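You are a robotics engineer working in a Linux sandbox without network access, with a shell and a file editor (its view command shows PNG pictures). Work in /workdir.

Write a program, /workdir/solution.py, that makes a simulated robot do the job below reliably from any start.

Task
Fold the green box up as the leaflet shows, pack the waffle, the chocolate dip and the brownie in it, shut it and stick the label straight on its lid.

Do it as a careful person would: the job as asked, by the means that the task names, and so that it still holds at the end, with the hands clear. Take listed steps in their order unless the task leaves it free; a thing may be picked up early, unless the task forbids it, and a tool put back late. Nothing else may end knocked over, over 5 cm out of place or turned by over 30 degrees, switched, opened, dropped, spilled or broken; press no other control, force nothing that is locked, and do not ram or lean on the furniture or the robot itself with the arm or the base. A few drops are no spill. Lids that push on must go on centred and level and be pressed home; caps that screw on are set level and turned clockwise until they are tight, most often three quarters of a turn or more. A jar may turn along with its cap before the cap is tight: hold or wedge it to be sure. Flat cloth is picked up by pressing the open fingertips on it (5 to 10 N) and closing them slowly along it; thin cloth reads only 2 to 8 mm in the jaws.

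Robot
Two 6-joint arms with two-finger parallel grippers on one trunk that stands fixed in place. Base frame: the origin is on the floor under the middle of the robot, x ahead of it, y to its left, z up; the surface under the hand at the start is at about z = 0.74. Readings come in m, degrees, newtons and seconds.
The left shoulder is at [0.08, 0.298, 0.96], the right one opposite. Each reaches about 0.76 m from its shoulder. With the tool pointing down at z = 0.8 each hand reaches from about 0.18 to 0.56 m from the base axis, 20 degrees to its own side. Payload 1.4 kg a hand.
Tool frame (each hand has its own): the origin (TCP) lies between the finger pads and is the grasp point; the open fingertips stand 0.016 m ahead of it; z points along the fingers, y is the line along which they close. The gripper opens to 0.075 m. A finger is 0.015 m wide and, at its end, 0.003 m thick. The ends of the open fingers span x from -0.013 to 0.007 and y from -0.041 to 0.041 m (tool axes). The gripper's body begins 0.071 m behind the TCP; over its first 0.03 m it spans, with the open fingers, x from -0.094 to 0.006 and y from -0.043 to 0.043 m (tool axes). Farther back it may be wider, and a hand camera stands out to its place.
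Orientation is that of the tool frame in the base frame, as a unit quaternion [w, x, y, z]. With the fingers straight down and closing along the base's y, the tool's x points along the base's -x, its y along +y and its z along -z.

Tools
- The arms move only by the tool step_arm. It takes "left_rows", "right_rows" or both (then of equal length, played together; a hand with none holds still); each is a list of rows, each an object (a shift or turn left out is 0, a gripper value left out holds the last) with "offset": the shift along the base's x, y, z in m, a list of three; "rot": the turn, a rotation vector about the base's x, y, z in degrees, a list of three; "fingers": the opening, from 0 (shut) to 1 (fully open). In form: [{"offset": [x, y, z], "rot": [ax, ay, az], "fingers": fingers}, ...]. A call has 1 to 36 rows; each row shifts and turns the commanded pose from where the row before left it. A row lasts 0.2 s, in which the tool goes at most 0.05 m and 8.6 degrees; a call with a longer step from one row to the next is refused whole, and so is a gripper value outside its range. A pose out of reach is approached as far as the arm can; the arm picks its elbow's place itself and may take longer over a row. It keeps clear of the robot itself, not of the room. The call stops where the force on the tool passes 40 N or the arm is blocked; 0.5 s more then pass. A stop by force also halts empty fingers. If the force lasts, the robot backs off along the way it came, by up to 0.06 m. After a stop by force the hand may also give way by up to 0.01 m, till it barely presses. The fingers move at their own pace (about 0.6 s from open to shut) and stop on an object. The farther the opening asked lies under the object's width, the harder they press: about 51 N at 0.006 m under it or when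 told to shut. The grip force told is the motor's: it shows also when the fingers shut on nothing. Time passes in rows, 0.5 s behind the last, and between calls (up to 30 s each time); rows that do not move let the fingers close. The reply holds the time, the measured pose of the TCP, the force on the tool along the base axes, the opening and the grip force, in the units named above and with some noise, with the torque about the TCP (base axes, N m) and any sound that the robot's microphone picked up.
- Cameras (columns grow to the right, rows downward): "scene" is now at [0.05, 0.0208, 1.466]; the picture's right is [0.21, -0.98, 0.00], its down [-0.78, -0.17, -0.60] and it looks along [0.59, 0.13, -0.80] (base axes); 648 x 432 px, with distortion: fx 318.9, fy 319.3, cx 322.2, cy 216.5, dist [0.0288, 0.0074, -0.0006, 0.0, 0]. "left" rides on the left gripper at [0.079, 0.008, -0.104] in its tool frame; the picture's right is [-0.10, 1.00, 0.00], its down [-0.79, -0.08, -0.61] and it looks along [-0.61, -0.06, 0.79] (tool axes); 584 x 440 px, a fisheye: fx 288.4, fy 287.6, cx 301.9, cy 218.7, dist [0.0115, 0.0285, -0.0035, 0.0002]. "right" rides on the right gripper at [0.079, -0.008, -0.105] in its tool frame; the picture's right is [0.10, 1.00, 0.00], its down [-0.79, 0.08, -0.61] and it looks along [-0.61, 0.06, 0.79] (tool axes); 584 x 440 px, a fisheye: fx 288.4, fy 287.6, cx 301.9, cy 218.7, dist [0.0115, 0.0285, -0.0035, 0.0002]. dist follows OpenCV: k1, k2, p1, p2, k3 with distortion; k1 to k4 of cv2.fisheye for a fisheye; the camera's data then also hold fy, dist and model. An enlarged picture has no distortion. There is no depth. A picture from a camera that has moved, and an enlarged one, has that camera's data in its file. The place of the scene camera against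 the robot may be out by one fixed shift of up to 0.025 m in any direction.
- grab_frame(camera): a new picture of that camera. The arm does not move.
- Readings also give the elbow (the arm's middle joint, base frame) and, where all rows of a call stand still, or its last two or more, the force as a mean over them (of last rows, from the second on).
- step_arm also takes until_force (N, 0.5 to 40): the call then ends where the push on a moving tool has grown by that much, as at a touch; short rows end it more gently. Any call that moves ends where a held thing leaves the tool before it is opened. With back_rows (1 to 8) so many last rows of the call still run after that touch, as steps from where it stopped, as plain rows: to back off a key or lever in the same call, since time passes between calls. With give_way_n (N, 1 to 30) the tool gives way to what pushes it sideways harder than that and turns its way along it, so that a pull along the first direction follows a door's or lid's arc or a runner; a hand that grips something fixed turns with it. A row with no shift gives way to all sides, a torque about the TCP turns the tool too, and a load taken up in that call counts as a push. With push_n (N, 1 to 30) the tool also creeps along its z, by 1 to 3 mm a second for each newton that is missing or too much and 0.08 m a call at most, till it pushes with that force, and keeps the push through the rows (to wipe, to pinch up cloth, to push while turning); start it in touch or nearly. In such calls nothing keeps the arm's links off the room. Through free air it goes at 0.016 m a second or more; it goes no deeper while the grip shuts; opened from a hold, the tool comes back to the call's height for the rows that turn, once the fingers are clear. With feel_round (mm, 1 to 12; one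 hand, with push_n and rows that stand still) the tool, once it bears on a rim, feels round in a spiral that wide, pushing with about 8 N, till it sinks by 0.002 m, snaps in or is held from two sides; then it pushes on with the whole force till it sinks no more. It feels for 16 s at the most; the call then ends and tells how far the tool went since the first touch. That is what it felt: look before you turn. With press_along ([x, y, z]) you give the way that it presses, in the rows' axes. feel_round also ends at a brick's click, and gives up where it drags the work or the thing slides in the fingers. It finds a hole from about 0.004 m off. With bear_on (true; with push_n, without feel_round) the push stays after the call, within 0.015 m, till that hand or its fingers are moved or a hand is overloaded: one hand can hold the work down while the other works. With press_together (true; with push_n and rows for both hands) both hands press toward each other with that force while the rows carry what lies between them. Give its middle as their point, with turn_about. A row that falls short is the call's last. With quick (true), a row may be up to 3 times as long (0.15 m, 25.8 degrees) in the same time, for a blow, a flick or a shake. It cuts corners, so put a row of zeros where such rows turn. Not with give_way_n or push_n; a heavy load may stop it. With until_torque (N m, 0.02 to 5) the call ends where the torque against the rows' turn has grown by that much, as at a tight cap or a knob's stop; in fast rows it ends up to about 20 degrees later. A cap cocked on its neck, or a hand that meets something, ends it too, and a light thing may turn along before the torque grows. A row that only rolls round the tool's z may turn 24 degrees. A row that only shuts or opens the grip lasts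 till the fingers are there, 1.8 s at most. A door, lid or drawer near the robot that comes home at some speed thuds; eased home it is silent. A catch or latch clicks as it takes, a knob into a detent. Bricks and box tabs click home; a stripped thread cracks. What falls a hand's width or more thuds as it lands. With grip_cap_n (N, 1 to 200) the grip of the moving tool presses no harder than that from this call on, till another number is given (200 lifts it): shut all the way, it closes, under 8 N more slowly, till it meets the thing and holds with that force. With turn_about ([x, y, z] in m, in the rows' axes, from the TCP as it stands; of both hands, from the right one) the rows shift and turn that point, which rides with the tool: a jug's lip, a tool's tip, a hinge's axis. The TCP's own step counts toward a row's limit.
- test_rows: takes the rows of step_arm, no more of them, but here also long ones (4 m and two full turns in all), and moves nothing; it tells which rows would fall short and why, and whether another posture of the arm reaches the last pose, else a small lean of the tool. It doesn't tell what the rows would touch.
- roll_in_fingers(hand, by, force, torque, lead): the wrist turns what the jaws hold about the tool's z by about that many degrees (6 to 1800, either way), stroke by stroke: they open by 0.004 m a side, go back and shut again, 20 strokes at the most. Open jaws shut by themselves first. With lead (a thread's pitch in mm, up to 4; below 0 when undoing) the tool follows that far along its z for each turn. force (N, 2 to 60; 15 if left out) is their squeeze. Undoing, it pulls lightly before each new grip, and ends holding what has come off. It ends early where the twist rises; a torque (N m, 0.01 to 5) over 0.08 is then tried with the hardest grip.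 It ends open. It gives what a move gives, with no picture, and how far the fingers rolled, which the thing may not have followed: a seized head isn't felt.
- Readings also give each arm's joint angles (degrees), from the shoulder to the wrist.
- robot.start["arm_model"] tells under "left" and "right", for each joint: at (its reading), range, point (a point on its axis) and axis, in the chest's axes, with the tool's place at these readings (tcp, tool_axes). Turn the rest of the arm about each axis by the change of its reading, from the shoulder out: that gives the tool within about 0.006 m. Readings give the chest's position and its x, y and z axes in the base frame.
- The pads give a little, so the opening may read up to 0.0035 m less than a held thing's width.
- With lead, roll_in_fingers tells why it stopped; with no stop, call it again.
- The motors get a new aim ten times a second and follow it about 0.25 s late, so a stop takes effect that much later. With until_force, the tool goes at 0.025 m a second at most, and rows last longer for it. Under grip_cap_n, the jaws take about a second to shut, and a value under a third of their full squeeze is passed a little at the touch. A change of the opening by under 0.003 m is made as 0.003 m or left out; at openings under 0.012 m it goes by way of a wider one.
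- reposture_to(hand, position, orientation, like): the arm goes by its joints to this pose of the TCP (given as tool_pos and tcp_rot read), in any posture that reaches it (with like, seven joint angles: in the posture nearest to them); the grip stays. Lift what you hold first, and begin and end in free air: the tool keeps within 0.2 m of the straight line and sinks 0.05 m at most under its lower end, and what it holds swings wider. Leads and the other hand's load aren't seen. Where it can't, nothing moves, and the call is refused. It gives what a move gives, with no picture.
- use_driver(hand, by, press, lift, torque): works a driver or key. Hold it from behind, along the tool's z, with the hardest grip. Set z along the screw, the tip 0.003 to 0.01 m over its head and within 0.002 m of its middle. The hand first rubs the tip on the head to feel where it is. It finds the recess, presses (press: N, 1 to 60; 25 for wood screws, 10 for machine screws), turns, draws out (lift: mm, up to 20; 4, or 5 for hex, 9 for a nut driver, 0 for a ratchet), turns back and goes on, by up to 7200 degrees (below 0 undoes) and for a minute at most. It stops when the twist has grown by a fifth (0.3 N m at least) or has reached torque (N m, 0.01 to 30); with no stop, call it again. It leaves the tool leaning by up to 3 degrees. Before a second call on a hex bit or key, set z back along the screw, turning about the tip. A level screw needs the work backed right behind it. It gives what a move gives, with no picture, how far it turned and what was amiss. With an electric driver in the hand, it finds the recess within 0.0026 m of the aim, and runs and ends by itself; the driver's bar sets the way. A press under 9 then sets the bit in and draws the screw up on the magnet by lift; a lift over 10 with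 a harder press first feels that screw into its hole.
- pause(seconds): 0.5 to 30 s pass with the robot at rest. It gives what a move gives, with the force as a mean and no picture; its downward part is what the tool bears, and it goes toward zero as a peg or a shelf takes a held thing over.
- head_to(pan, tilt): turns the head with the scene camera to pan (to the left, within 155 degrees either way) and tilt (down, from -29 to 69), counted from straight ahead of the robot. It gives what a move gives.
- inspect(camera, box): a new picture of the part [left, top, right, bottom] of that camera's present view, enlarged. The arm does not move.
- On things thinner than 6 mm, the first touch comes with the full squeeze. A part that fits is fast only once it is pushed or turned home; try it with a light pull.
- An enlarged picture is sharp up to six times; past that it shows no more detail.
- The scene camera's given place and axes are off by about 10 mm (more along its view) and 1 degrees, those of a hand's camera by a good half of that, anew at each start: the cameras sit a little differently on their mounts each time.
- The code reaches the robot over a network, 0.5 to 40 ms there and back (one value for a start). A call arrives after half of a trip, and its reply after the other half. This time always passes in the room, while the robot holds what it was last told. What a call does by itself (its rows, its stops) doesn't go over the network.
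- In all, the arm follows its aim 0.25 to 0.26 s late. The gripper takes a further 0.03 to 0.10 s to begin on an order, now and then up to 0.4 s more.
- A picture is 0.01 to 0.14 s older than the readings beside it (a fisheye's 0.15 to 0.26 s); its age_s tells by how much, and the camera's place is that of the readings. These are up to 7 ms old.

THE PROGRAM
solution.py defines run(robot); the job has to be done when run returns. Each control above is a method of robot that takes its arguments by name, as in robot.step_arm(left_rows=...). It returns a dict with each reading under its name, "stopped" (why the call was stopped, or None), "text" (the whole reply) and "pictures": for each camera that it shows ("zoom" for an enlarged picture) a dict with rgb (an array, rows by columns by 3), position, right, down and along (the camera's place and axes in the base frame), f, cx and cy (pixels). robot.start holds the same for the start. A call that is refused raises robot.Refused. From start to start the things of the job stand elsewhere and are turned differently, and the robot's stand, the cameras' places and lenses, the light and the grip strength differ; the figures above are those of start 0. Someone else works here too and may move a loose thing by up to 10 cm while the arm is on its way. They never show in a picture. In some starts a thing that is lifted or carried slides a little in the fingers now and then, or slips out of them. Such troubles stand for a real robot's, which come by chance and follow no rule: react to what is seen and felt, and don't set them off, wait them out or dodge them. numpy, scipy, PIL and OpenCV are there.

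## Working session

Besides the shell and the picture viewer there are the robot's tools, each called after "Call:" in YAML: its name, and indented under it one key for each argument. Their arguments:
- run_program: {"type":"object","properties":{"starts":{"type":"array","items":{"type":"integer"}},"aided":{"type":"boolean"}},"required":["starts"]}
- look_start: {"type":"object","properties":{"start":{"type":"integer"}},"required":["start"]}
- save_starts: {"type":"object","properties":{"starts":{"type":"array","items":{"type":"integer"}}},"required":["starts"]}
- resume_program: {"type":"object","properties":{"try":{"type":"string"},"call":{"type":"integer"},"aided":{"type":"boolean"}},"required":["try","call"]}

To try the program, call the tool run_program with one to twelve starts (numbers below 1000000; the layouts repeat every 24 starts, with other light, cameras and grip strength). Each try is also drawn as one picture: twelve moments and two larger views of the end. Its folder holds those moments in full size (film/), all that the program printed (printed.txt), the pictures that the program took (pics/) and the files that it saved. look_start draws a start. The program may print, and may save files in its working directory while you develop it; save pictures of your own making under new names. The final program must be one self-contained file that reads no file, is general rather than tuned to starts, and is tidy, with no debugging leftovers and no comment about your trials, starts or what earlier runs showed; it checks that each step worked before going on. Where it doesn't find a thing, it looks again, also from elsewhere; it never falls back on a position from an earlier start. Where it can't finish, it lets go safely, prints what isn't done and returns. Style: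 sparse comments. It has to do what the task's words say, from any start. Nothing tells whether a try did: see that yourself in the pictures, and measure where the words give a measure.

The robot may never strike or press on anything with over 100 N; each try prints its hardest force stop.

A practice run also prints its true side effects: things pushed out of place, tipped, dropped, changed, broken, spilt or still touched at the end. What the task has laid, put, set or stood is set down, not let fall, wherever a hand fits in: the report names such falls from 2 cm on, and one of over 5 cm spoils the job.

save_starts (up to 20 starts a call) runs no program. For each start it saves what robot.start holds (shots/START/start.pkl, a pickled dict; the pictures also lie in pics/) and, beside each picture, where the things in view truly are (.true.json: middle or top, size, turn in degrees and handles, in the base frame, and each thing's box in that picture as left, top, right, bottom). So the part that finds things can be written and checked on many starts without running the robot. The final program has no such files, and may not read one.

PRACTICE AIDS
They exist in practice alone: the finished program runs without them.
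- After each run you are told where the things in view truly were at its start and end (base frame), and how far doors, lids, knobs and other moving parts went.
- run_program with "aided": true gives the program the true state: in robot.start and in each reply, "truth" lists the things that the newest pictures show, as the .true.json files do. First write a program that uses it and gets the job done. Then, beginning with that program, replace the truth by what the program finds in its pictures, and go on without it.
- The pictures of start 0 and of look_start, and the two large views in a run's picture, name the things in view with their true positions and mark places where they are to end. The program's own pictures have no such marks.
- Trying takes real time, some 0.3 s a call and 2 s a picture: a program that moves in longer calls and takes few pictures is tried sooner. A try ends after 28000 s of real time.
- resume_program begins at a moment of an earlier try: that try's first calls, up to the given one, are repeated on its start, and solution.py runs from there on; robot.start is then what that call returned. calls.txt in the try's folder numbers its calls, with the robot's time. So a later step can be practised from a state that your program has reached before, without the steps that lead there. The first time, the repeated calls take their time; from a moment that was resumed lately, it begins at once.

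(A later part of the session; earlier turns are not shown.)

```bash
cd /workdir && export OMP_NUM_THREADS=1; cp -r src src_bak_089; grep -E "TROUBLE|GAVE UP|Traceback|trying|STOPPED|DONE" runs/089_start*/log.txt | sed 's/runs.089_start//; s/.log.txt:/ /' | cut -c1-170
```

```text
110 [607] trying the jaws have missed the flap
110 [688] trying the label is not where it was seen
110 [710] trying the jaws don't get to the label
110 [721] trying the label is not where it was seen
110 [743] trying the jaws don't get to the label
110 [811] DONE
111 [797] DONE
117 [765] DONE
123 [252] STOPPED stopped in row 6 (right hand): the force on the tool passed its limit at 40 N (the readings are from after the stop); the commanded pose is now the meas
123 [253] trying stopped in row 6 (right hand): the force on the tool passed its limit at 40 N (the readings are from after the stop); the commanded pose is now the measu
123 [824] DONE
126 [725] DONE
144 [537] STOPPED stopped in row 1 (right hand): the held thing left the tool; the commanded pose is now the measured one
144 [730] DONE
145 [726] DONE
146 [891] DONE
148 [815] DONE
149 [633] trying the tuck flap has slipped from the fingertip
149 [664] trying the tuck flap has slipped from the fingertip
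149 [684] trying the tuck flap has slipped from the fingertip
149 [706] trying the tuck flap has slipped from the fingertip
149 [726] trying the tuck flap has slipped from the fingertip
149 [748] trying the tuck flap has slipped from the fingertip
149 [753] TROUBLE the lid is not shut ['persist', 'shut_lid']
149 [770] trying the tuck flap has slipped from the fingertip
149 [790] trying the tuck flap has slipped from the fingertip
149 [821] trying the tuck flap has slipped from the fingertip
149 [850] trying the tuck flap has slipped from the fingertip
149 [873] trying the jaws have not got over the tuck flap
149 [877] STOPPED stopped in row 27 (right hand): the arm was blocked; the commanded pose is now the measured one
149 [901] trying a place is out of the right arm's reach
149 [929] trying a place is out of the right arm's reach
149 [947] trying a place is out of the right arm's reach
149 [952] TROUBLE the lid is not shut ['persist', 'shut_lid']
149 [961] trying a place is out of the right arm's reach
149 [986] trying the tuck flap has slipped from the fingertip
149 [996] trying a place is out of the right arm's reach
149 [1015] trying a place is out of the right arm's reach
149 [1031] trying a place is out of the right arm's reach
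149 [1041] trying a place is out of the right arm's reach
149 [1060] trying a place is out of the right arm's reach
149 [1074] trying a place is out of the right arm's reach
149 [1079] TROUBLE the lid is not shut ['persist', 'shut_lid']
149 [1079] GAVE UP the lid is not shut
151 [140] trying there is no free place for the brownie
151 [831] DONE
160 [80] STOPPED stopped in row 3 (left hand): the force on the tool passed its limit at 40 N (the readings are from after the stop); the commanded pose is now the measur
160 [80] trying stopped in row 3 (left hand): the force on the tool passed its limit at 40 N (the readings are from after the stop); the commanded pose is now the measure
160 [100] STOPPED stopped in row 3 (left hand): the force on the tool passed its limit at 40 N (the readings are from after the stop); the commanded pose is now the measu
160 [100] trying stopped in row 3 (left hand): the force on the tool passed its limit at 40 N (the readings are from after the stop); the commanded pose is now the measur
160 [523] STOPPED stopped in row 5 (left hand): the held thing left the tool; the commanded pose is now the measured one
160 [527] trying the food has slipped out or met something
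160 [586] STOPPED stopped in row 5 (left hand): the held thing left the tool; the commanded pose is now the measured one
160 [590] trying the food has slipped out or met something
160 [791] trying the tuck flap has slipped from the fingertip
160 [811] trying the tuck flap has slipped from the fingertip
160 [832] trying the tuck flap has slipped from the fingertip
160 [852] trying the tuck flap has slipped from the fingertip
160 [873] trying the tuck flap has slipped from the fingertip
160 [893] trying the tuck flap has slipped from the fingertip
160 [912] trying the tuck flap has slipped from the fingertip
160 [917] TROUBLE the lid is not shut ['persist', 'shut_lid']
160 [937] trying the tuck flap has slipped from the fingertip
160 [962] trying the tuck flap has slipped from the fingertip
160 [981] trying the tuck flap has slipped from the fingertip
160 [1015] trying the tuck flap has slipped from the fingertip
160 [1029] trying a place is out of the right arm's reach
160 [1039] trying a place is out of the right arm's reach
160 [1064] trying a place is out of the right arm's reach
160 [1078] trying a place is out of the right arm's reach
160 [1083] TROUBLE the lid is not shut ['persist', 'shut_lid']
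160 [1096] trying a place is out of the right arm's reach
160 [1116] trying a place is out of the right arm's reach
160 [1141] trying a place is out of the right arm's reach
160 [1162] trying a place is out of the right arm's reach
160 [1187] trying a place is out of the right arm's reach
160 [1203] trying a place is out of the right arm's reach
160 [1222] trying a place is out of the right arm's reach
160 [1240] trying a place is out of the right arm's reach
160 [1254] TROUBLE the lid is not shut ['persist', 'shut_lid']
160 [1254] GAVE UP the lid is not shut
```

```bash
cd /workdir && for x in 149 160; do sed -n '/== fold_wings/,$p' runs/089_start$x/log.txt | sed -E 's/ (F|B|fe[LR]|be[LR]|o[LR]|t[LR]|i[LR])=-?[0-9]+//g' | grep -v TEXT | cut -c1-190 | awk 'NR<=75' | tail -52; echo ======; done
```

```text
[574] squeezed box [0.448, 0.016, 0.741] -91 tilt 0 | lid=4 wL=167 wR=87 l tip [-68.6  53.6 130.7] err [-2.6 -0.7 -3.4] F [-1.  4. -1.] g2.4 w9
[578] look wingL [442, 15] -92  lid=2 wL=91 wR=90  717/77 
[578] CKPT fold_wings call 578
[578] == shut_lid cpu 65
[582] pinched box [0.448, 0.016, 0.741] -91 tilt 0 | lid=3 tuck=1 wL=87 wR=87 l tip [-50.6  57.6 220.8] err [-0.6  1.2 -3.5] F [-1.  2.  1.] g33.7 w2
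[584] swung box [0.448, 0.016, 0.741] -91 tilt 0 | tuck=86 wL=87 wR=87 l tip [-53.5  20.3 189.7] err [-3.5  0.  -1.6] F [-3. -0.  6.] g33.0 w2
[590] aim right [ 0.2 -0.9 -2.7] 0.13
[597] handed box [0.449, 0.015, 0.741] -92 tilt 0 | lid=3 tuck=87 wL=87 wR=87 r tip [ 20.4  48.9 191.8] err [ 0.4 -5.8 -3.2] F [-1.  1.  4.] g0.0 w62
[600] clasped [-0.6  1.8 -5.2] box [0.449, 0.015, 0.742] -92 tilt 0 | lid=3 tuck=103 wL=87 wR=87 r tip [ 20.1  50.  179.4] err [ 0.1 -3.  -1. ] F [ 2. -3.  4.] g0.2 w62
[601] clasped [-0.6  1.8 -5.2] box [0.449, 0.015, 0.741] -92 tilt 0 | lid=3 tuck=115 wL=87 wR=87 r tip [ 20.1  48.2 169.1] err [ 0.1  0.9 -0.6] F [ 3. -6.  3.] g0.1 w51
[602] clasped [-0.6  1.8 -5.2] box [0.449, 0.015, 0.741] -92 tilt 0 | lid=4 tuck=120 wL=87 wR=87 r tip [ 19.7  44.8 164.5] err [-0.3  2.4 -0.3] F [ 2. -5.  2.] g0.4 w42
[603] clasped [-0.6  1.8 -5.2] box [0.449, 0.015, 0.741] -92 tilt 0 | lid=3 tuck=126 wL=87 wR=87 r tip [ 20.2  43.6 161.4] err [ 0.2  1.1 -0.4] F [-0. -1.  5.] g0.7 w34
[604] CKPT clasped call 604
[605] look lid tuck [443, 15] -92  lid=4/3 tuck=124/127 wL=92/87 wR=90/87  1050/200 
[606] lid 15 box [0.439, 0.008, 0.741] -93 tilt 0 | lid=15 tuck=139 wL=87 wR=87 r tip [ 27.9  11.5 138.3] err [  7.9 -11.2 -15.4] F [-1.  3.  5.] g1.7 w34
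[607] lid 30 box [0.435, 0.008, 0.741] -92 tilt 0 | lid=29 tuck=140 wL=87 wR=87 r tip [ 29.3 -10.6 125.6] err [  9.3 -12.5 -15.1] F [-1.  2.  3.] g0.6 w34
[608] lid 45 box [0.435, 0.008, 0.741] -92 tilt 0 | lid=43 tuck=141 wL=88 wR=88 r tip [ 30.2 -25.1 108.7] err [ 10.2 -10.2 -14. ] F [1. 0. 3.] g1.8 w34
[609] lid 64 box [0.438, 0.011, 0.742] -91 tilt 0 | lid=62 tuck=141 wR=89 r tip [ 27.6 -33.7  84.3] err [  7.6  -5.3 -10.6] F [-0.  1.  2.] g2.2 w34
[610] roll 69 box [0.433, 0.017, 0.741] -90 tilt 0 | lid=59 tuck=130 wR=88 r tip [ 21.  -42.5  90.4] err [ 1.  -0.6  1. ] F [ 0.  1. -1.] g3.1 w39
[611] roll 72 box [0.433, 0.017, 0.741] -90 tilt 0 | lid=63 tuck=110 wR=89 r tip [ 20.8 -50.1  89.2] err [0.8 0.4 1. ] F [-0.  1.  1.] g2.2 w46
[612] roll 77 box [0.433, 0.017, 0.741] -90 tilt 0 | lid=69 tuck=104 wR=89 r tip [ 20.5 -51.1  87.2] err [ 0.5  6.7 -1.3] F [ 1. -1.  3.] g0.7 w49
[613] roll 88 box [0.429, 0.015, 0.746] -91 tilt 4 | lid=79 tuck=108 wR=89 r tip [ 21.6 -49.5  82.4] err [1.6 6.2 9.3] F [ 4. -6. 12.] g14.3 w43
[617] look lid tuck [428, 20] -92  lid=46 tuck=89 wL=95/88 wR=93  840/160 
[626] clasped [-1.8  3.3 -2. ] box [0.445, 0.017, 0.741] -89 tilt 0 | lid=48 tuck=93 wL=88 wR=88 r tip [ 21.4 -23.6 139.5] err [ 1.4 -0.7 -3.3] F [ 1. -0. -1.] g0.1 w62
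[629] clasped [ 0.9  0.2 -0.6] box [0.456, 0.017, 0.741] -91 tilt 0 | lid=49 tuck=93 wL=88 wR=88 r tip [ 21.3 -20.7 127.7] err [ 1.3 -1.2 -3.3] F [-3.  2. -0.] g0.1 w51
[630] clasped [ 0.9  0.2 -0.6] box [0.457, 0.017, 0.741] -91 tilt 0 | lid=49 tuck=93 wL=88 wR=88 r tip [ 21.8 -21.  124. ] err [ 1.8 -1.4 -0.2] F [ 1. -3.  2.] g0.2 w42
[631] clasped [ 0.9  0.2 -0.6] box [0.459, 0.018, 0.741] -91 tilt 0 | lid=51 tuck=92 wL=88 wR=88 r tip [ 21.1 -18.5 122.4] err [ 1.1 -1.1  0.3] F [ 3. -3.  1.] g0.1 w34
[632] CKPT clasped call 632
[633] look lid tuck [452, 16] -92 ERR[-2, -2, -1] lid=53/51 tuck=93/92 wL=96/88 wR=93/88  289/37 
[633] trying the tuck flap has slipped from the fingertip
[638] look lid tuck [453, 18] -91  lid=68 tuck=127 wL=96/88 wR=96  681/192 
[645] pressed box [0.503, 0.019, 0.741] -81 tilt 0 | lid=77 tuck=83 wR=89 r tip [ 58.3 -58.1  30.7] err [ 28.3 -21.4 -37.3] F [-0. -1.  2.] g40.1 w0
[649] look lid tuck [502, 24] -80  lid=46 tuck=86 wL=100 wR=96  729/115 
[658] clasped [-1.1  3.  -2.2] box [0.521, 0.025, 0.741] -77 tilt 0 | lid=50 tuck=93 wL=88 wR=88 r tip [ 22.6 -23.3 139.2] err [ 2.6 -0.6 -3.6] F [ 2. -1. -0.] g0.1 w62
[659] clasped [-1.1  3.  -2.2] box [0.527, 0.029, 0.741] -77 tilt 0 | lid=50 tuck=93 wL=88 wR=88 r tip [ 17.9 -18.4 132.9] err [-2.1  0.9  1.8] F [ 1. -4.  1.] g0.1 w52
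[661] clasped [-0.6  2.3 -2. ] box [0.53, 0.031, 0.741] -77 tilt 0 | lid=50 tuck=93 wL=88 wR=88 r tip [ 17.5 -18.6 126.8] err [-2.5  0.9  2.6] F [ 1. -1.  2.] g0.0 w41
[662] clasped [-0.6  2.3 -2. ] box [0.532, 0.032, 0.741] -76 tilt 0 | lid=52 tuck=93 wL=88 wR=88 r tip [ 17.9 -18.6 122.7] err [-2.1 -1.3  0.5] F [ 1. -5.  2.] g0.6 w34
[663] CKPT clasped call 663
[664] look lid tuck [525, 31] -77  lid=53/52 tuck=52/93! wL=102/88! wR=96/88  381/80 
[664] trying the tuck flap has slipped from the fingertip
[669] look lid tuck [527, 31] -76  lid=45 tuck=85 wL=105 wR=95  702/162 
[678] clasped [ 0.1  1.3 -0.9] box [0.546, 0.032, 0.741] -73 tilt 0 | lid=50 tuck=92 wL=88 wR=88 r tip [ 21.4 -21.6 140.5] err [ 1.4 -0.1 -3.7] F [-0.  0. -1.] g0.0 w62
[680] clasped [-0.   1.5 -1.4] box [0.551, 0.035, 0.741] -73 tilt 0 | lid=50 tuck=93 wL=88 wR=88 r tip [ 19.3 -16.7 135.1] err [-0.7  1.6  2.7] F [ 1. -3.  3.] g0.1 w52
[681] clasped [-0.   1.5 -1.4] box [0.554, 0.036, 0.741] -73 tilt 0 | lid=51 tuck=94 wL=88 wR=88 r tip [ 19.3 -17.4 128. ] err [-0.7  1.1  2.5] F [ 0. -5.  1.] g0.1 w43
[682] clasped [-0.   1.5 -1.4] box [0.557, 0.038, 0.741] -72 tilt 0 | lid=51 tuck=94 wL=88 wR=88 r tip [ 19.  -15.4 125.3] err [-1.   1.   1.9] F [ 1. -4.  2.] g0.0 w34
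[683] CKPT clasped call 683
[684] look lid tuck [550, 37] -72  lid=51/51 tuck=93/94 wL=106/88! wR=95/88  367/73 
[684] trying the tuck flap has slipped from the fingertip
[689] look lid tuck [551, 38] -72  lid=45 tuck=84 wL=108 wR=95  695/133 
[699] clasped [-0.1 -0.4  0.1] box [0.57, 0.04, 0.741] -68 tilt 0 | lid=49 tuck=92 wL=88 wR=88 r tip [ 21.4 -22.2 140.6] err [ 1.4 -1.2 -4.2] F [ 0. -1. -1.] g0.2 w62
[701] clasped [-0.3  0.7 -0.8] box [0.574, 0.043, 0.741] -69 tilt 0 | lid=48 tuck=93 wL=88 wR=88 r tip [ 17.8 -18.2 137. ] err [-2.2 -0.3  4.1] F [ 1. -4.  2.] g0.1 w51
[702] clasped [-0.3  0.7 -0.8] box [0.577, 0.045, 0.741] -68 tilt 0 | lid=49 tuck=94 wL=88 wR=88 r tip [ 17.8 -17.8 129.6] err [-2.2  0.4  3.5] F [ 1. -4.  1.] g0.2 w42
======
[715] swung box [0.441, 0.019, 0.741] -88 tilt 0 | lid=1 wL=103 wR=88 l tip [-86.1  33.5 135.3] err [-0.6  1.8  1.7] F [-3. -2.  0.] g32.9 w2
[720] look wingL [447, 20] -88  lid=2 wL=53 wR=91  767/52 
[725] u84 box [0.441, 0.019, 0.741] -88 tilt 0 | lid=-1 wL=115 wR=88 l tip [-76.4  54.6 134.4] err [ 7.6 -3.7  0.1] F [-1.  2.  1.] g0.2 w68
[726] u68 box [0.441, 0.019, 0.741] -88 tilt 0 | lid=-5 tuck=1 wL=136 wR=88 l tip [-64.3  67.  140.9] err [3.7 3.7 6.4] F [-3. -6.  1.] g0.4 w60
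[728] past box [0.441, 0.019, 0.741] -88 tilt 0 | lid=-4 tuck=1 wL=134 wR=88 l tip [-65.6  63.  133.6] err [ 2.4 -0.3 -0.9] F [-1. -3.  2.] g0.4 w60
[731] squeezed box [0.441, 0.019, 0.741] -88 tilt 0 | lid=2 wL=167 wR=88 l tip [-68.7  56.  129.9] err [-2.7  0.7 -4.3] F [-1.  2. -1.] g1.8 w9
[735] look wingL [447, 20] -88  wL=92 wR=91  725/80 
[735] CKPT fold_wings call 735
[735] == shut_lid cpu 75
[738] aim left [ 3.1 -0.5  0.3] 0.28
[743] pinched box [0.441, 0.019, 0.742] -88 tilt 0 | lid=2 wL=89 wR=88 l tip [-50.   59.4 222.6] err [ 0.   1.1 -1.8] F [-0.  0.  0.] g31.9 w2
[745] swung box [0.441, 0.019, 0.741] -88 tilt 0 | lid=-1 tuck=86 wL=89 wR=88 l tip [-53.2  19.9 191.7] err [-3.2 -2.  -0.1] F [-3.  1.  5.] g33.0 w2
[757] handed box [0.442, 0.019, 0.741] -88 tilt 0 | lid=3 tuck=88 wL=89 wR=88 r tip [ 20.4  47.9 191.8] err [ 0.4 -6.2 -3.2] F [-1. -1.  4.] g0.0 w62
[760] clasped [ 0.1  1.4 -3.8] box [0.442, 0.019, 0.742] -88 tilt 0 | lid=2 tuck=103 wL=89 wR=88 r tip [ 19.7  50.  179.3] err [-0.3 -2.5 -1.1] F [ 1. -4.  3.] g0.5 w62
[761] clasped [ 0.1  1.4 -3.8] box [0.442, 0.019, 0.741] -88 tilt 0 | lid=2 tuck=114 wL=89 wR=88 r tip [ 19.7  47.7 169. ] err [-0.3  0.9 -0.6] F [ 2. -6.  1.] g0.7 w52
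[762] clasped [ 0.1  1.4 -3.8] box [0.442, 0.019, 0.741] -88 tilt 0 | lid=2 tuck=119 wL=89 wR=88 r tip [ 19.2  44.7 164.5] err [-0.8  2.7 -0.2] F [ 2. -7.  1.] g0.2 w42
[763] clasped [ 0.1  1.4 -3.8] box [0.442, 0.019, 0.741] -88 tilt 0 | lid=4 tuck=126 wL=89 wR=88 r tip [ 19.8  43.6 160.4] err [-0.2  1.5 -1.3] F [-1.  0.  4.] g0.2 w34
[764] CKPT clasped call 764
[765] look lid tuck [448, 20] -88  lid=3/4 tuck=125/127 wL=92/89 wR=91  1040/157 
[766] lid 15 box [0.438, 0.013, 0.741] -89 tilt 0 | lid=15 tuck=141 wL=89 wR=88 r tip [ 27.3  17.3 138.6] err [  7.3  -5.4 -15.3] F [-2.  3.  4.] g2.1 w34
[767] lid 30 box [0.435, 0.012, 0.741] -89 tilt 0 | lid=29 tuck=141 wL=89 wR=88 r tip [ 28.9  -4.8 126.4] err [  8.9  -6.6 -14.4] F [-1.  2.  3.] g1.9 w34
[768] lid 45 box [0.435, 0.013, 0.742] -89 tilt 0 | lid=44 tuck=142 wR=88 r tip [ 29.1 -20.2 111.6] err [  9.1  -5.3 -11.3] F [ 2. -1.  5.] g2.1 w34
[769] lid 64 box [0.437, 0.015, 0.741] -88 tilt 0 | lid=65 tuck=142 wR=89 r tip [ 27.9 -29.9  84.2] err [  7.9  -1.2 -10.8] F [0. 1. 3.] g2.3 w34
[770] roll 69 box [0.431, 0.021, 0.741] -87 tilt 0 | lid=61 tuck=132 wR=88 r tip [ 21.4 -38.8  91. ] err [1.4 3.1 1.6] F [-0.  1.  1.] g2.6 w39
[771] roll 72 box [0.431, 0.021, 0.741] -87 tilt 0 | lid=68 tuck=110 wR=89 r tip [ 20.8 -47.4  85.4] err [ 0.8  3.1 -2.8] F [-1. -0.  1.] g2.4 w46
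[772] roll 77 box [0.429, 0.02, 0.742] -88 tilt 0 | lid=75 tuck=101 wR=89 r tip [ 21.3 -50.   82.4] err [ 1.3  7.8 -6.1] F [ 1. -2.  2.] g1.0 w49
[773] roll 88 box [0.433, 0.022, 0.741] -89 tilt 0 | lid=83 tuck=101 wR=89 r tip [ 18.  -47.5  75.3] err [-2.   8.2  2.2] F [ 1. -5.  7.] g12.5 w43
[777] look lid tuck [439, 24] -89  lid=49 tuck=83 wL=95/89 wR=91  822/78 
[786] clasped [ 0.8 -1.3  1. ] box [0.451, 0.021, 0.741] -85 tilt 0 | lid=50 tuck=92 wL=89 wR=88 r tip [ 23.8 -24.6 138.3] err [ 3.8  1.  -1.3] F [ 0.  0. -2.] g0.0 w62
[787] clasped [ 0.8 -1.3  1. ] box [0.454, 0.024, 0.741] -85 tilt 0 | lid=51 tuck=93 wL=89 wR=88 r tip [ 18.2 -22.6 129.1] err [-1.8 -0.9  1.2] F [ 2. -4.  1.] g0.2 w51
[788] clasped [ 0.8 -1.3  1. ] box [0.457, 0.025, 0.741] -85 tilt 0 | lid=52 tuck=94 wL=89 wR=88 r tip [ 17.1 -22.8 122.5] err [-2.9 -1.2  1.4] F [ 1. -2.  1.] g0.1 w42
[789] clasped [ 0.8 -1.3  1. ] box [0.458, 0.025, 0.741] -85 tilt 0 | lid=55 tuck=94 wL=89 wR=88 r tip [ 17.1 -22.  119.4] err [-2.9 -2.7  0.3] F [ 1. -3.  1.] g0.8 w34
[790] CKPT clasped call 790
[791] look lid tuck [464, 26] -85  lid=56/55 tuck=35/94! wL=98/89 wR=91  306/56 
[791] trying the tuck flap has slipped from the fingertip
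[796] look lid tuck [465, 27] -85  lid=48 tuck=82 wL=100/89! wR=90  799/76 
[805] clasped [ 0.8 -1.9  1.4] box [0.477, 0.025, 0.741] -81 tilt 0 | lid=49 tuck=91 wL=89 wR=88 r tip [ 20.5 -24.5 139.2] err [ 0.5  0.1 -1.4] F [ 0. -1. -2.] g0.1 w62
[807] clasped [ 1.2 -1.6  1.2] box [0.481, 0.027, 0.741] -81 tilt 0 | lid=51 tuck=92 wL=89 wR=88 r tip [ 15.6 -21.8 131.1] err [-4.4 -0.9  2.1] F [ 0. -2.  2.] g0.1 w52
[808] clasped [ 1.2 -1.6  1.2] box [0.482, 0.027, 0.741] -81 tilt 0 | lid=52 tuck=94 wL=89 wR=88 r tip [ 16.9 -22.9 122.4] err [-3.1 -2.   0.3] F [ 0. -4.  2.] g0.0 w42
[809] clasped [ 1.2 -1.6  1.2] box [0.485, 0.028, 0.741] -80 tilt 0 | lid=54 tuck=94 wL=89 wR=88 r tip [ 17.2 -20.7 120.6] err [-2.8 -2.   0.5] F [ 2. -4.  2.] g0.2 w34
[810] CKPT clasped call 810
[811] look lid tuck [490, 29] -80  lid=55/54 tuck=42/94! wL=102/89! wR=90  344/41 
[811] trying the tuck flap has slipped from the fingertip
[816] look lid tuck [490, 29] -81  lid=48 tuck=81 wL=102 wR=89  771/92 
[826] clasped [ 0.8 -1.   1. ] box [0.501, 0.029, 0.741] -77 tilt 0 | lid=50 tuck=92 wL=89 wR=88 r tip [ 20.6 -23.7 140. ] err [ 0.6  0.9 -0.7] F [ 0. -0. -2.] g0.1 w62
[827] clasped [ 0.8 -1.   1. ] box [0.505, 0.032, 0.741] -77 tilt 0 | lid=51 tuck=92 wL=89 wR=88 r tip [ 16.5 -21.2 132.4] err [-3.5 -0.3  3.4] F [ 1. -4.  0.] g0.1 w51
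[829] clasped [ 0.9 -0.4  0.4] box [0.507, 0.033, 0.741] -76 tilt 0 | lid=52 tuck=94 wL=89 wR=88 r tip [ 16.4 -20.8 125. ] err [-3.6  0.   2.8] F [ 1. -3.  1.] g0.1 w42
[830] clasped [ 0.9 -0.4  0.4] box [0.509, 0.033, 0.741] -76 tilt 0 | lid=54 tuck=93 wL=89 wR=88 r tip [ 17.2 -20.9 120.7] err [-2.8 -2.2  0.5] F [ 0. -4.  2.] g0.0 w34
[831] CKPT clasped call 831
[832] look lid tuck [514, 35] -76  lid=55/54 tuck=46/93! wL=105/89! wR=89  376/65 
[832] trying the tuck flap has slipped from the fingertip
[837] look lid tuck [516, 35] -76  lid=48 tuck=80 wL=106 wR=87  803/56 
======
```

```bash
cd /workdir && wc -l src/*.py && cat src/70_lid.py
```

```text
   148 src/00_head.py
   180 src/10_model.py
   397 src/20_arm.py
   129 src/30_calib.py
   192 src/35_see.py
   114 src/36_things.py
   195 src/50_job.py
   144 src/52_watch.py
    55 src/55_slide.py
   175 src/56_food.py
    84 src/57_layout.py
   366 src/60_fold.py
   167 src/70_lid.py
   150 src/75_label.py
   231 src/80_main.py
     2 src/90_run.py
  2729 total
# ---------------------------------------------------------------- shutting the lid

CLASP = 0.034


class Shutter(Folder):
    def bear_on_side(self, arm, roll=3):
        """Rolled inward a little, the jaws keep the box's other side on the table."""
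        edge = apply(self.B, mm(arm.side * 103, 0, 0))
        self.play({arm: [hinge(edge, self.B[:3, 1], np.radians(-roll * arm.side)) @ arm.T] * 4}, loads={arm: [0, 0, -16]})

    def hold_side(self, arm, v=-22, z=45):
        """Keeps a side wall pinched and pressed down, anew if the jaws have slid."""
        def take(arm):
            poses = [self.at((arm.side * 99.5, v, z), (0, tan(lean), -1)) for v, lean in ((v, 42), (max(v, -4), 42), (max(v, -4), 32))]
            T = next((T for T in poses[:-1] if self.allowed([(arm, raised(T, 0.08), (0, 0, 0)), (arm, T, (0, 0, -18))])), poses[-1])
            note("hold", arm.hand, [P is T for P in poses].index(True))
            self.approach(arm, T, 0.42, clear=0.1)
            if np.linalg.norm(arm.lag) > 0.014:
                raise Stopped("a finger has landed on the wall")
            self.grip(arm, 0.0, grip_cap_n=35)
            self.bear_on_side(arm)
            if not self.sight([]):
                self.bear_on_side(arm, 6)
                self.look()

        for _ in range(5):
            u, _, height = 1000 * apply(inv(self.B) @ arm.T, TIP)
            if arm.load[2] < -8 and abs(u - arm.side * 99.5) < 14 and abs(height - z) < 20 and 0.004 < arm.width < 0.025:
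                return
            if gap(arm.goal, self.rest_pose(arm))[0] > 0.03:
                self.retire(arm)
                self.look()
            self.trying(take, arm)
        raise Trouble("the box can't be held by its side")

    def hold_in_place(self, arm):
        self.hold_side(arm)
        d, a = gap(self.B, self.last_place)
        if d > 0.014 or a > 7:
            self.turn_box(arm, self.last_place)
            self.bear_on_side(arm)
            self.look()

    def pinch_flap(self, arm, T, clear):
        self.approach(arm, T @ pose(mm(0, 0, -52)), 0.45, clear=clear, tolerance=None)
        self.go({arm: T}, step=0.012, tolerance=0.002)
        if np.linalg.norm(arm.lag) < 0.012:
            self.grip(arm, 0.0, grip_cap_n=35)
        self.trace("pinched", arm)
        if not 0.0007 < arm.width < 0.006:
            raise Stopped("the jaws have missed the flap")

    def swing_wing(self, arm):
        """Pinches a wing and turns it about its crease, which puts no load on the lid's hinge."""
        s, name = arm.side, "wing" + "LR"[arm.side > 0]

        def pinch(w):
            return self.on_panel(name, {**self.angles, name: w}, (s * 121, 196, -0.8), (-s * tan(55), -1, 0), (s, 0, 0))

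        first = self.angles[name]
        self.pinch_flap(arm, pinch(first), 0.19)
        self.go({arm: [pinch(w) for w in np.linspace(first, 105, 8)[1:]]}, turn=5)
        self.trace("swung", arm)
        self.go({arm: [pinch(w) for w in (90, 75, 60)]})
        self.grip(arm, 0.45, grip_cap_n=200)
        self.go({arm: arm.goal @ pose(mm(0, 0, -55))})

    def squeeze_wing(self, arm):
        """One finger pushes the wing past square; the jaws then press it flat on the lid."""
        s, holder, width = arm.side, self.other(arm), 0.068
        hold = holder.load.copy()
        lid = dict(self.angles)

        def jaws(u, ahead):
            return self.on_panel("lid", lid, (s * u, 196, ahead), (-s * tan(55), -1, 0), (s, 0, 0))

        self.approach(arm, jaws(150, 2), width / OPEN, clear=0.19, tolerance=0.002)
        self.grip(arm, width / OPEN, grip_cap_n=20)
        for u, ahead, narrower, inward, back in ((105, 2, 0.068, 1.5, -0.5), (84, 1, 0.068, 3.5, 0.5), (68, -4, 0.06, 2, 1.8), (66, 3, 0.032, 0.5, 1)):
            path, push = through(arm.goal, [jaws(u, ahead)], 0.008 if u > 66 else 0.002), self.force(-s * inward, back, 0)
            self.play({arm: path}, np.linspace(width, narrower, len(path) + 1)[1:] / OPEN, {arm: push, holder: hold - 0.5 * push})
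            width = narrower
            if u in (84, 68): self.trace("u%d" % u, arm)
            if u == 68:
                self.insist(arm, 0.006, 6, 2)
                self.trace("past", arm)
        self.play({arm: [jaws(66, 4)] * 3}, 0.009 / OPEN, {arm: np.zeros(3), holder: hold})
        self.grip(arm, 0.009 / OPEN)
        self.trace("squeezed", arm)
        self.grip(arm, 1.0, grip_cap_n=200)
        self.go({arm: [jaws(66, 32), jaws(150, 32)]}, step=0.012)

    def swing_tuck(self, arm):
        def pinch(w):
            return self.on_panel("tuck", {**self.angles, "tuck": w}, (arm.side * 50, 286, -0.8), (-arm.side * tan(50), -1, 0), (arm.side, 0, 0))

        first = self.angles["tuck"]
        self.pinch_flap(arm, pinch(first), 0.2)
        self.go({arm: [pinch(w) for w in np.linspace(first, 83, 8)[1:]]}, turn=5, loads={arm: self.force(0, 1, -2)})
        self.bear({arm: self.force(0, -0.5, -3)}, 2)
        self.trace("swung", arm)

    def astride(self, arm, lid, depth, roll, width, off=0):
        """Jaws across the lid's end, the rear fingertip on the lid; roll tips the hand back from the lid's plane."""
        s = arm.side
        hand = rx(-roll) @ np.array([[-s * tan(35), -1, 0], [s, 0, 0]]).T
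        T = self.on_panel("lid", {**self.angles, "lid": lid}, (s * 20, 249.1 - depth, -CARD * 1000 - off), *hand.T)
        return T @ pose([0, width / 2 * np.sign(T[:3, 1] @ self.force(0, -1, -0.5)), 0])

    def take_tuck_over(self, arm):
        """Sets the front fingertip on the tuck flap, which the other hand holds bent and then lets go of."""
        other = self.other(arm)
        lid = np.degrees((61.6 - 37 - 1000 * apply(inv(self.B) @ other.T, TIP)[1]) / 119.4) + 1.57 * (90 - self.angles["back"])
        self.angles = {**self.angles, "lid": min(lid, self.angles["lid"] + 2), "tuck": 85.0}
        self.touch_tuck(arm)
        self.grip(other, 0.22, grip_cap_n=200)
        self.go({other: [shifted(other.goal, self.force(other.side * u, v, z) / 1000) for u, v, z in ((20, -18, 0), (35, -35, 5), (80, -35, 30))]})
        self.trace("handed", arm)

    def touch_tuck(self, arm):
        lid, depth = self.angles["lid"], -10 - 35 * tan(90 - self.angles["tuck"])
        self.approach(arm, self.astride(arm, lid, depth - 15, -10, 0.062, 27), 0.062 / OPEN, clear=0.22, tolerance=0.002)
        self.go({arm: self.astride(arm, lid, depth, -10, 0.062, 27)}, step=0.004)
        self.bear({arm: self.force(0, *polar(lid - 90, 4)), self.other(arm): np.zeros(3)}, 3)

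    def clasp_lid(self, arm):
        """Pushes the tuck flap down with the front fingertip and squeezes it toward the lid."""
        for depth, roll, width, off in ((3, -7, 0.062, 25), (16, -3, 0.052, 14), (22, 0, 0.042, 4), (25, 0, CLASP, 0)):
            path = line(arm.goal, self.astride(arm, self.angles["lid"], depth, roll, width, off), 0.004)
            self.play({arm: path + path[-1:]}, np.minimum(np.linspace(arm.width, width, len(path) + 2)[1:] / OPEN, 1))
            self.insist(arm, 0.005, 16)
            self.trace("clasped %s" % np.round(self.B[:3, :3].T @ arm.load, 1), arm)
            if np.linalg.norm(arm.lag) > 0.014 or arm.squeeze > 5.5:
                raise Stopped("the jaws have not got over the tuck flap")
        self.park([self.other(arm)])
        self.mark("clasped")
        self.look("lid")
        if self.angles["tuck"] < 98:
            raise Trouble("the tuck flap has slipped from the fingertip")

    def lower_lid(self, arm):
        """Swings the clasped lid down, then rolls the hand over the rear fingertip so that the flap opens inside the box."""
        width, depth = CLASP, np.interp(self.angles["tuck"], [112, 130], [30, 25])
        for lid, newtons in ((15, 6), (30, 4.5), (45, 2.5), (64, 1)):
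            if lid > self.angles["lid"] - 5:
                self.go({arm: self.astride(arm, lid, depth, 0, width)}, turn=4, loads={arm: [0, 0, -newtons]})
                self.trace("lid %d" % lid, arm)
            if np.linalg.norm(arm.lag) > 0.035:
                raise Stopped("the lid is caught")
        for lid, roll, wider, newtons in ((69, 20, 0.04, 3), (72, 42, 0.046, 4), (77, 70, 0.05, 5), (88, 88, 0.04, 7)):
            path = line(arm.goal, self.astride(arm, lid, 22, roll, wider), 0.005, 4)
            self.play({arm: path}, np.linspace(width, wider, len(path) + 1)[1:] / OPEN, {arm: [0, 0, -newtons]})
            width = wider
            self.trace("roll %d" % lid, arm)
        self.let_go(arm, 0.06)

    def press_lid(self, arm):
        def tip(lid):
            return self.at(self.spot("lid", (arm.side * 30, 228, -1.6), lid=lid, back=90), (-arm.side * 0.3, 0.15, -1))

        first = min(self.angles["lid"], 88)
        self.approach(arm, raised(tip(first), 0.008), 0.0, clear=0.16, tolerance=0.002)
        self.go({arm: [tip(lid) for lid in np.linspace(first, 91, 4)]}, step=0.005, loads={arm: [0, 0, -2]})
        self.bear({arm: [0, 0, -12]})
        self.trace("pressed", arm)
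        self.let_go(arm, 0.06)
```

```bash
cd /workdir && cat src/80_main.py src/90_run.py && cat tmp/t8.py && cat build.sh final.sh
```

```text
# ---------------------------------------------------------------- the whole job

class Job(Labeller):
    def until(self, step, arm, crease, low, high=360, tries=10, hold=None):
        """Repeats a step, with the other hand holding the box, till this crease is seen between these angles."""
        for self.attempt in range(tries):
            if low < self.angles[crease] < high:
                return
            (hold or self.hold)(self.other(arm))
            self.trying(step, arm)
            self.park([arm])
            self.look(crease)
        if not low < self.angles[crease] < high:
            raise Trouble("the box's %s panel stays at %.0f degrees" % (crease, self.angles[crease]))

    def fold_left(self):
        L, R = self.arms
        self.until(self.crease_back_ear, L, "bearL", 83)
        if self.angles["front"] < 40:
            self.until(self.lift_front_ear, L, "fearL", 12)
            self.until(self.lift_front_wall, L, "front", 15, tries=2)
            self.until(self.flatten_front_ear, L, "fearL", -90, 15)
        self.mark("wall20")
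        if self.angles["fearL"] < 45:
            self.until(self.overbend_front_wall, L, "front", 83)
        self.until(self.crease_front_ear, L, "fearL", 84)
        self.until(self.lift_side, L, "outerL", 22)
        self.let_go(R)
        self.park([R])

    def fold_right(self):
        R = self.right
        self.until(self.crease_back_ear, R, "bearR", 83)
        self.until(self.crease_front_ear, R, "fearR", 84)
        self.until(self.lift_side, R, "outerR", 22)
        with suppress(Trouble):
            self.until(self.right_front_wall, R, "front", 84.5, 90.5, tries=4)

    def lock_side(self, arm):
        """Rolls a side in till both of its tabs are heard to click."""
        c, holder = "LR"[arm.side > 0], self.other(arm)
        for _ in range(5):
            if arm is self.left:
                self.hold_side(holder, 14, 24)
            done = self.trying(self.roll_side, arm)
            if done:
                self.release(arm, 0.022 if self.clicks >= 2 else 0.04)
            self.park([arm])
            if done and self.clicks >= 2:
                return self.note_locked(c)
            if arm is self.left:
                self.release(holder)
                self.park([holder])
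            self.look("outer%s top%s inner%s" % (c, c, c))
        raise Trouble("the %s side is not locked" % arm.hand)

    def note_locked(self, c):
        self.locked |= {name + c for name in ("outer", "top", "inner", "fear", "bear")}
        if {"outerL", "outerR"} <= self.locked:
            self.locked |= {"front", "back"}
        self.angles.update(dict.fromkeys(self.locked, 90.0), rocked=False)

    def stand_back_wall(self):
        """Ends with the back wall upright in the left hand."""
        L, R = self.arms
        for _ in range(4):
            self.hold(R, (-8, 3, 0), (-0.7, 0.6, -1))
            gripping = self.trying(self.raise_back_wall, L)
            self.release(R, 0, 0.12)
            self.park([R])
            self.look("back")
            if gripping and self.trying(self.trim_back_wall, L) and self.angles["back"] > 83:
                return
            self.release(L, back=0.07)
            self.park([L])
            self.look("back", "bearL")
        raise Trouble("the back wall is not up")

    def lock_sides(self):
        L, R = self.arms
        if L.load.any():
            self.let_go(L)
            self.park([L])
        if "outerR" not in self.locked:
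            self.stand_back_wall()
            self.mark("free")
            self.lock_side(R)
            self.release(L, 0.017, 0.07)
            self.park([L])
            self.look("outerL")
        self.mark("right")
        if "outerL" not in self.locked:
            self.lock_side(L)
        self.retire(R)
        self.look()

    def turn_for_packing(self):
        self.hold_side(self.left)
        self.turn_box(self.left, self.packing_place)
        self.release(self.left)
        self.park()
        self.look()

    def pack_food(self):
        for name in FOOD:
            filled = self.filled()
            for tries in range(11):
                self.survey()
                if name not in self.food:
                    break
                if tries == 10:
                    raise Trouble("the %s is not in the box" % name)
                if gap(self.B, self.packing_place) @ np.array([1, 0.002]) > 0.04:
                    self.turn_for_packing()
                if self.packing(name, self.food[name]):
                    self.trying(self.pack, name)
                else:
                    self.trying(self.move_aside, name, apply(self.B, patch(mm(260, 200), 0.03)))
                self.park([self.left])
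            self.packed.add(name)
            if self.filled() < filled + 0.0003:
                print("The %s is no longer outside the box, but doesn't show in it." % name)

    def fold_wing(self, arm):
        if self.angles["wing" + "LR"[arm.side > 0]] < 40:
            self.swing_wing(arm)
            self.park([arm])
            self.look("wing" + "LR"[arm.side > 0])
        self.squeeze_wing(arm)

    def fold_wings(self):
        for arm, wing in ((self.right, "wingR"), (self.left, "wingL")):
            if self.angles[wing] <= 87:
                self.retire(arm)
                self.look()
                self.until(self.fold_wing, arm, wing, 87, hold=self.hold_in_place)

    def tuck_in(self, arm):
        """A lid that has sprung back half open has its flap bent already."""
        other = self.other(arm)
        if self.angles["lid"] > 25 and self.angles["tuck"] > 50:
            self.touch_tuck(arm)
        else:
            self.hold_in_place(arm)
            self.swing_tuck(other)
            self.release(arm)
            self.take_tuck_over(arm)
        self.clasp_lid(arm)
        self.lower_lid(arm)

    def shut_lid(self):
        pressed = False
        for self.attempt in range(8):
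            _, v, z = self.spot("tuck", (0, 311, 0))
            if pressed and self.angles["lid"] > 88:
                return
            if self.angles["lid"] > 86 or (v > -64 and z < 62):
                pressed = self.trying(self.press_lid, self.right)
            elif not self.trying(self.tuck_in, self.right):
                self.retire(self.left)
            self.park([self.right])
            self.look("lid")
        raise Trouble("the lid is not shut")

    def plans_for_label(self):
        """Turns the shut box a little first if one pinch can't well serve both at the feeder and on its lid."""
        def rating(B):
            return max((plan[0] for plan in self.label_plans(B)), default=-500)

        for _ in range(2):
            self.survey()
            now = rating(self.B)
            if now > -5:
                break
            then, arm = max(((rating(self.B @ pose(mm(0, 12, 0), rz(12 * arm.side))), arm) for arm in self.arms), key=lambda r: r[0])
            if then < now + 10:
                break
            self.trying(self.nudge, arm)
            self.park()
            self.look()
        return self.label_plans(self.B)

    def stick_label(self):
        self.park()
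        for self.attempt in range(7):
            if self.label_on_lid():
                self.trying(self.rub_label, self.right)
                self.park()
                return
            plans = self.plans_for_label()
            if not plans:
                raise Trouble("the label is out of reach")
            _, arm, take, lay, pins = plans[self.attempt // 2 % len(plans)]
            note("label plan", arm.hand, take, lay, len(plans))
            if self.trying(self.peel_label, arm, take):
                self.trying(self.lay_label, arm, lay, pins)
            self.park()
            self.look()
        raise Trouble("the label is not on the lid")

    def let_all_go(self):
        for arm in self.arms:
            with suppress(Trouble, self.robot.Refused):
                self.retire(arm)

    def persist(self, step):
        """Does a step; after trouble, both hands let go and it is taken up again from what is then seen."""
        for tries in range(3):
            try:
                if tries and self.B is not None:
                    self.look(*self.unseen, *["back"] * int("back" not in self.locked and self.angles["back"] > 20))
                return step()
            except (Trouble, self.robot.Refused) as trouble:
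                note("TROUBLE", trouble, re.findall(r", in (\w+)", traceback.format_exc()))
                self.let_all_go()
                if tries == 2:
                    raise Trouble(trouble)

    def work(self):
        tasks = {"fold the box": (self.get_bearings, self.survey, self.choose_place, self.arrange, self.fold_left, self.fold_right, self.lock_sides),
                 "pack the food": (self.turn_for_packing, self.pack_food),
                 "shut the box": (self.fold_wings, self.shut_lid),
                 "stick the label on": (self.stick_label,)}
        for k, steps in enumerate(tasks.values()):
            try:
                for step in steps:
                    self.persist(step)
            except Trouble as trouble:
                print("Not done: %s (%s)." % (", ".join(list(tasks)[k:]), trouble))
                return
        print("The box is packed, shut and labelled.")
def run(robot):
    Job(robot).work()
import glob,re,math
for d in sorted(glob.glob('runs/08[678]_start*')):
    L=open(d+'/log.txt').read().split('\n')
    for k,l in enumerate(L):
        if '] lid 15 ' in l:
            g=lambda key,s,dflt=0: int(m[1]) if (m:=re.search(r'[ |]'+key+r'=(-?\d+)',s)) else dflt
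            bx=lambda s:[float(x)*1000 for x in re.search(r'box \[([^\]]*)\]',s)[1].split(',')]+[int(re.search(r'box \[[^\]]*\] (-?\d+)',s)[1])]
            b0=bx(next(x for x in L[k::-1] if ' swung ' in x))
            out=''
            for x in L[k:k+10]:
                if not re.search(r'\] (lid|roll) \d',x): continue
                a,t=g('lid',x),g('tuck',x); b=bx(x)
                v=61.6-119.4*math.sin(math.radians(a))-62*math.sin(math.radians(a+t)); z=68+119.4*math.cos(math.radians(a))+62*math.cos(math.radians(a+t))
                out+=' %d/%d'%(a,t)+(' (v%.0f z%.0f dx%+.0f %+d)'%(v,z,b[0]-b0[0],b[3]-b0[3]) if re.search(r'lid (15|45|64) ',x) else '')
            print(d[5:8],d[14:].rjust(3),out)
#!/bin/bash
# ./build.sh exp/x.py [checkpoint.pkl]
cd /workdir; (for f in src/*.py exp/dev.py $1; do cat $f; echo; echo; done
if [ -n "$2" ]; then python3 -c "
import base64,zlib,pickle,sys
b=open('$2','rb').read(); print('CK=%r'%base64.b64encode(zlib.compress(b)).decode()); print('resume at call',pickle.loads(b)[0],file=sys.stderr)"; fi) > solution.py; python3 -m py_compile solution.py && echo built
#!/bin/bash
# final.sh [out] : the program without any logging
cd /workdir; python3 - "${1:-solution.py}" <<'P'
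import glob,re,sys
text='\n\n\n'.join(open(f).read().strip('\n') for f in sorted(glob.glob('src/*.py')))+'\n'
out=[l for l in text.split('\n') if not re.match(r'\s*(if [^:]*: )?(self\.trace\w*\(|self\.mark\(|note\()',l)]
open(sys.argv[1],'w').write('\n'.join(out))
P
python3 -m py_compile ${1:-solution.py} && python3 tmp/chk.py ${1:-solution.py} x
```

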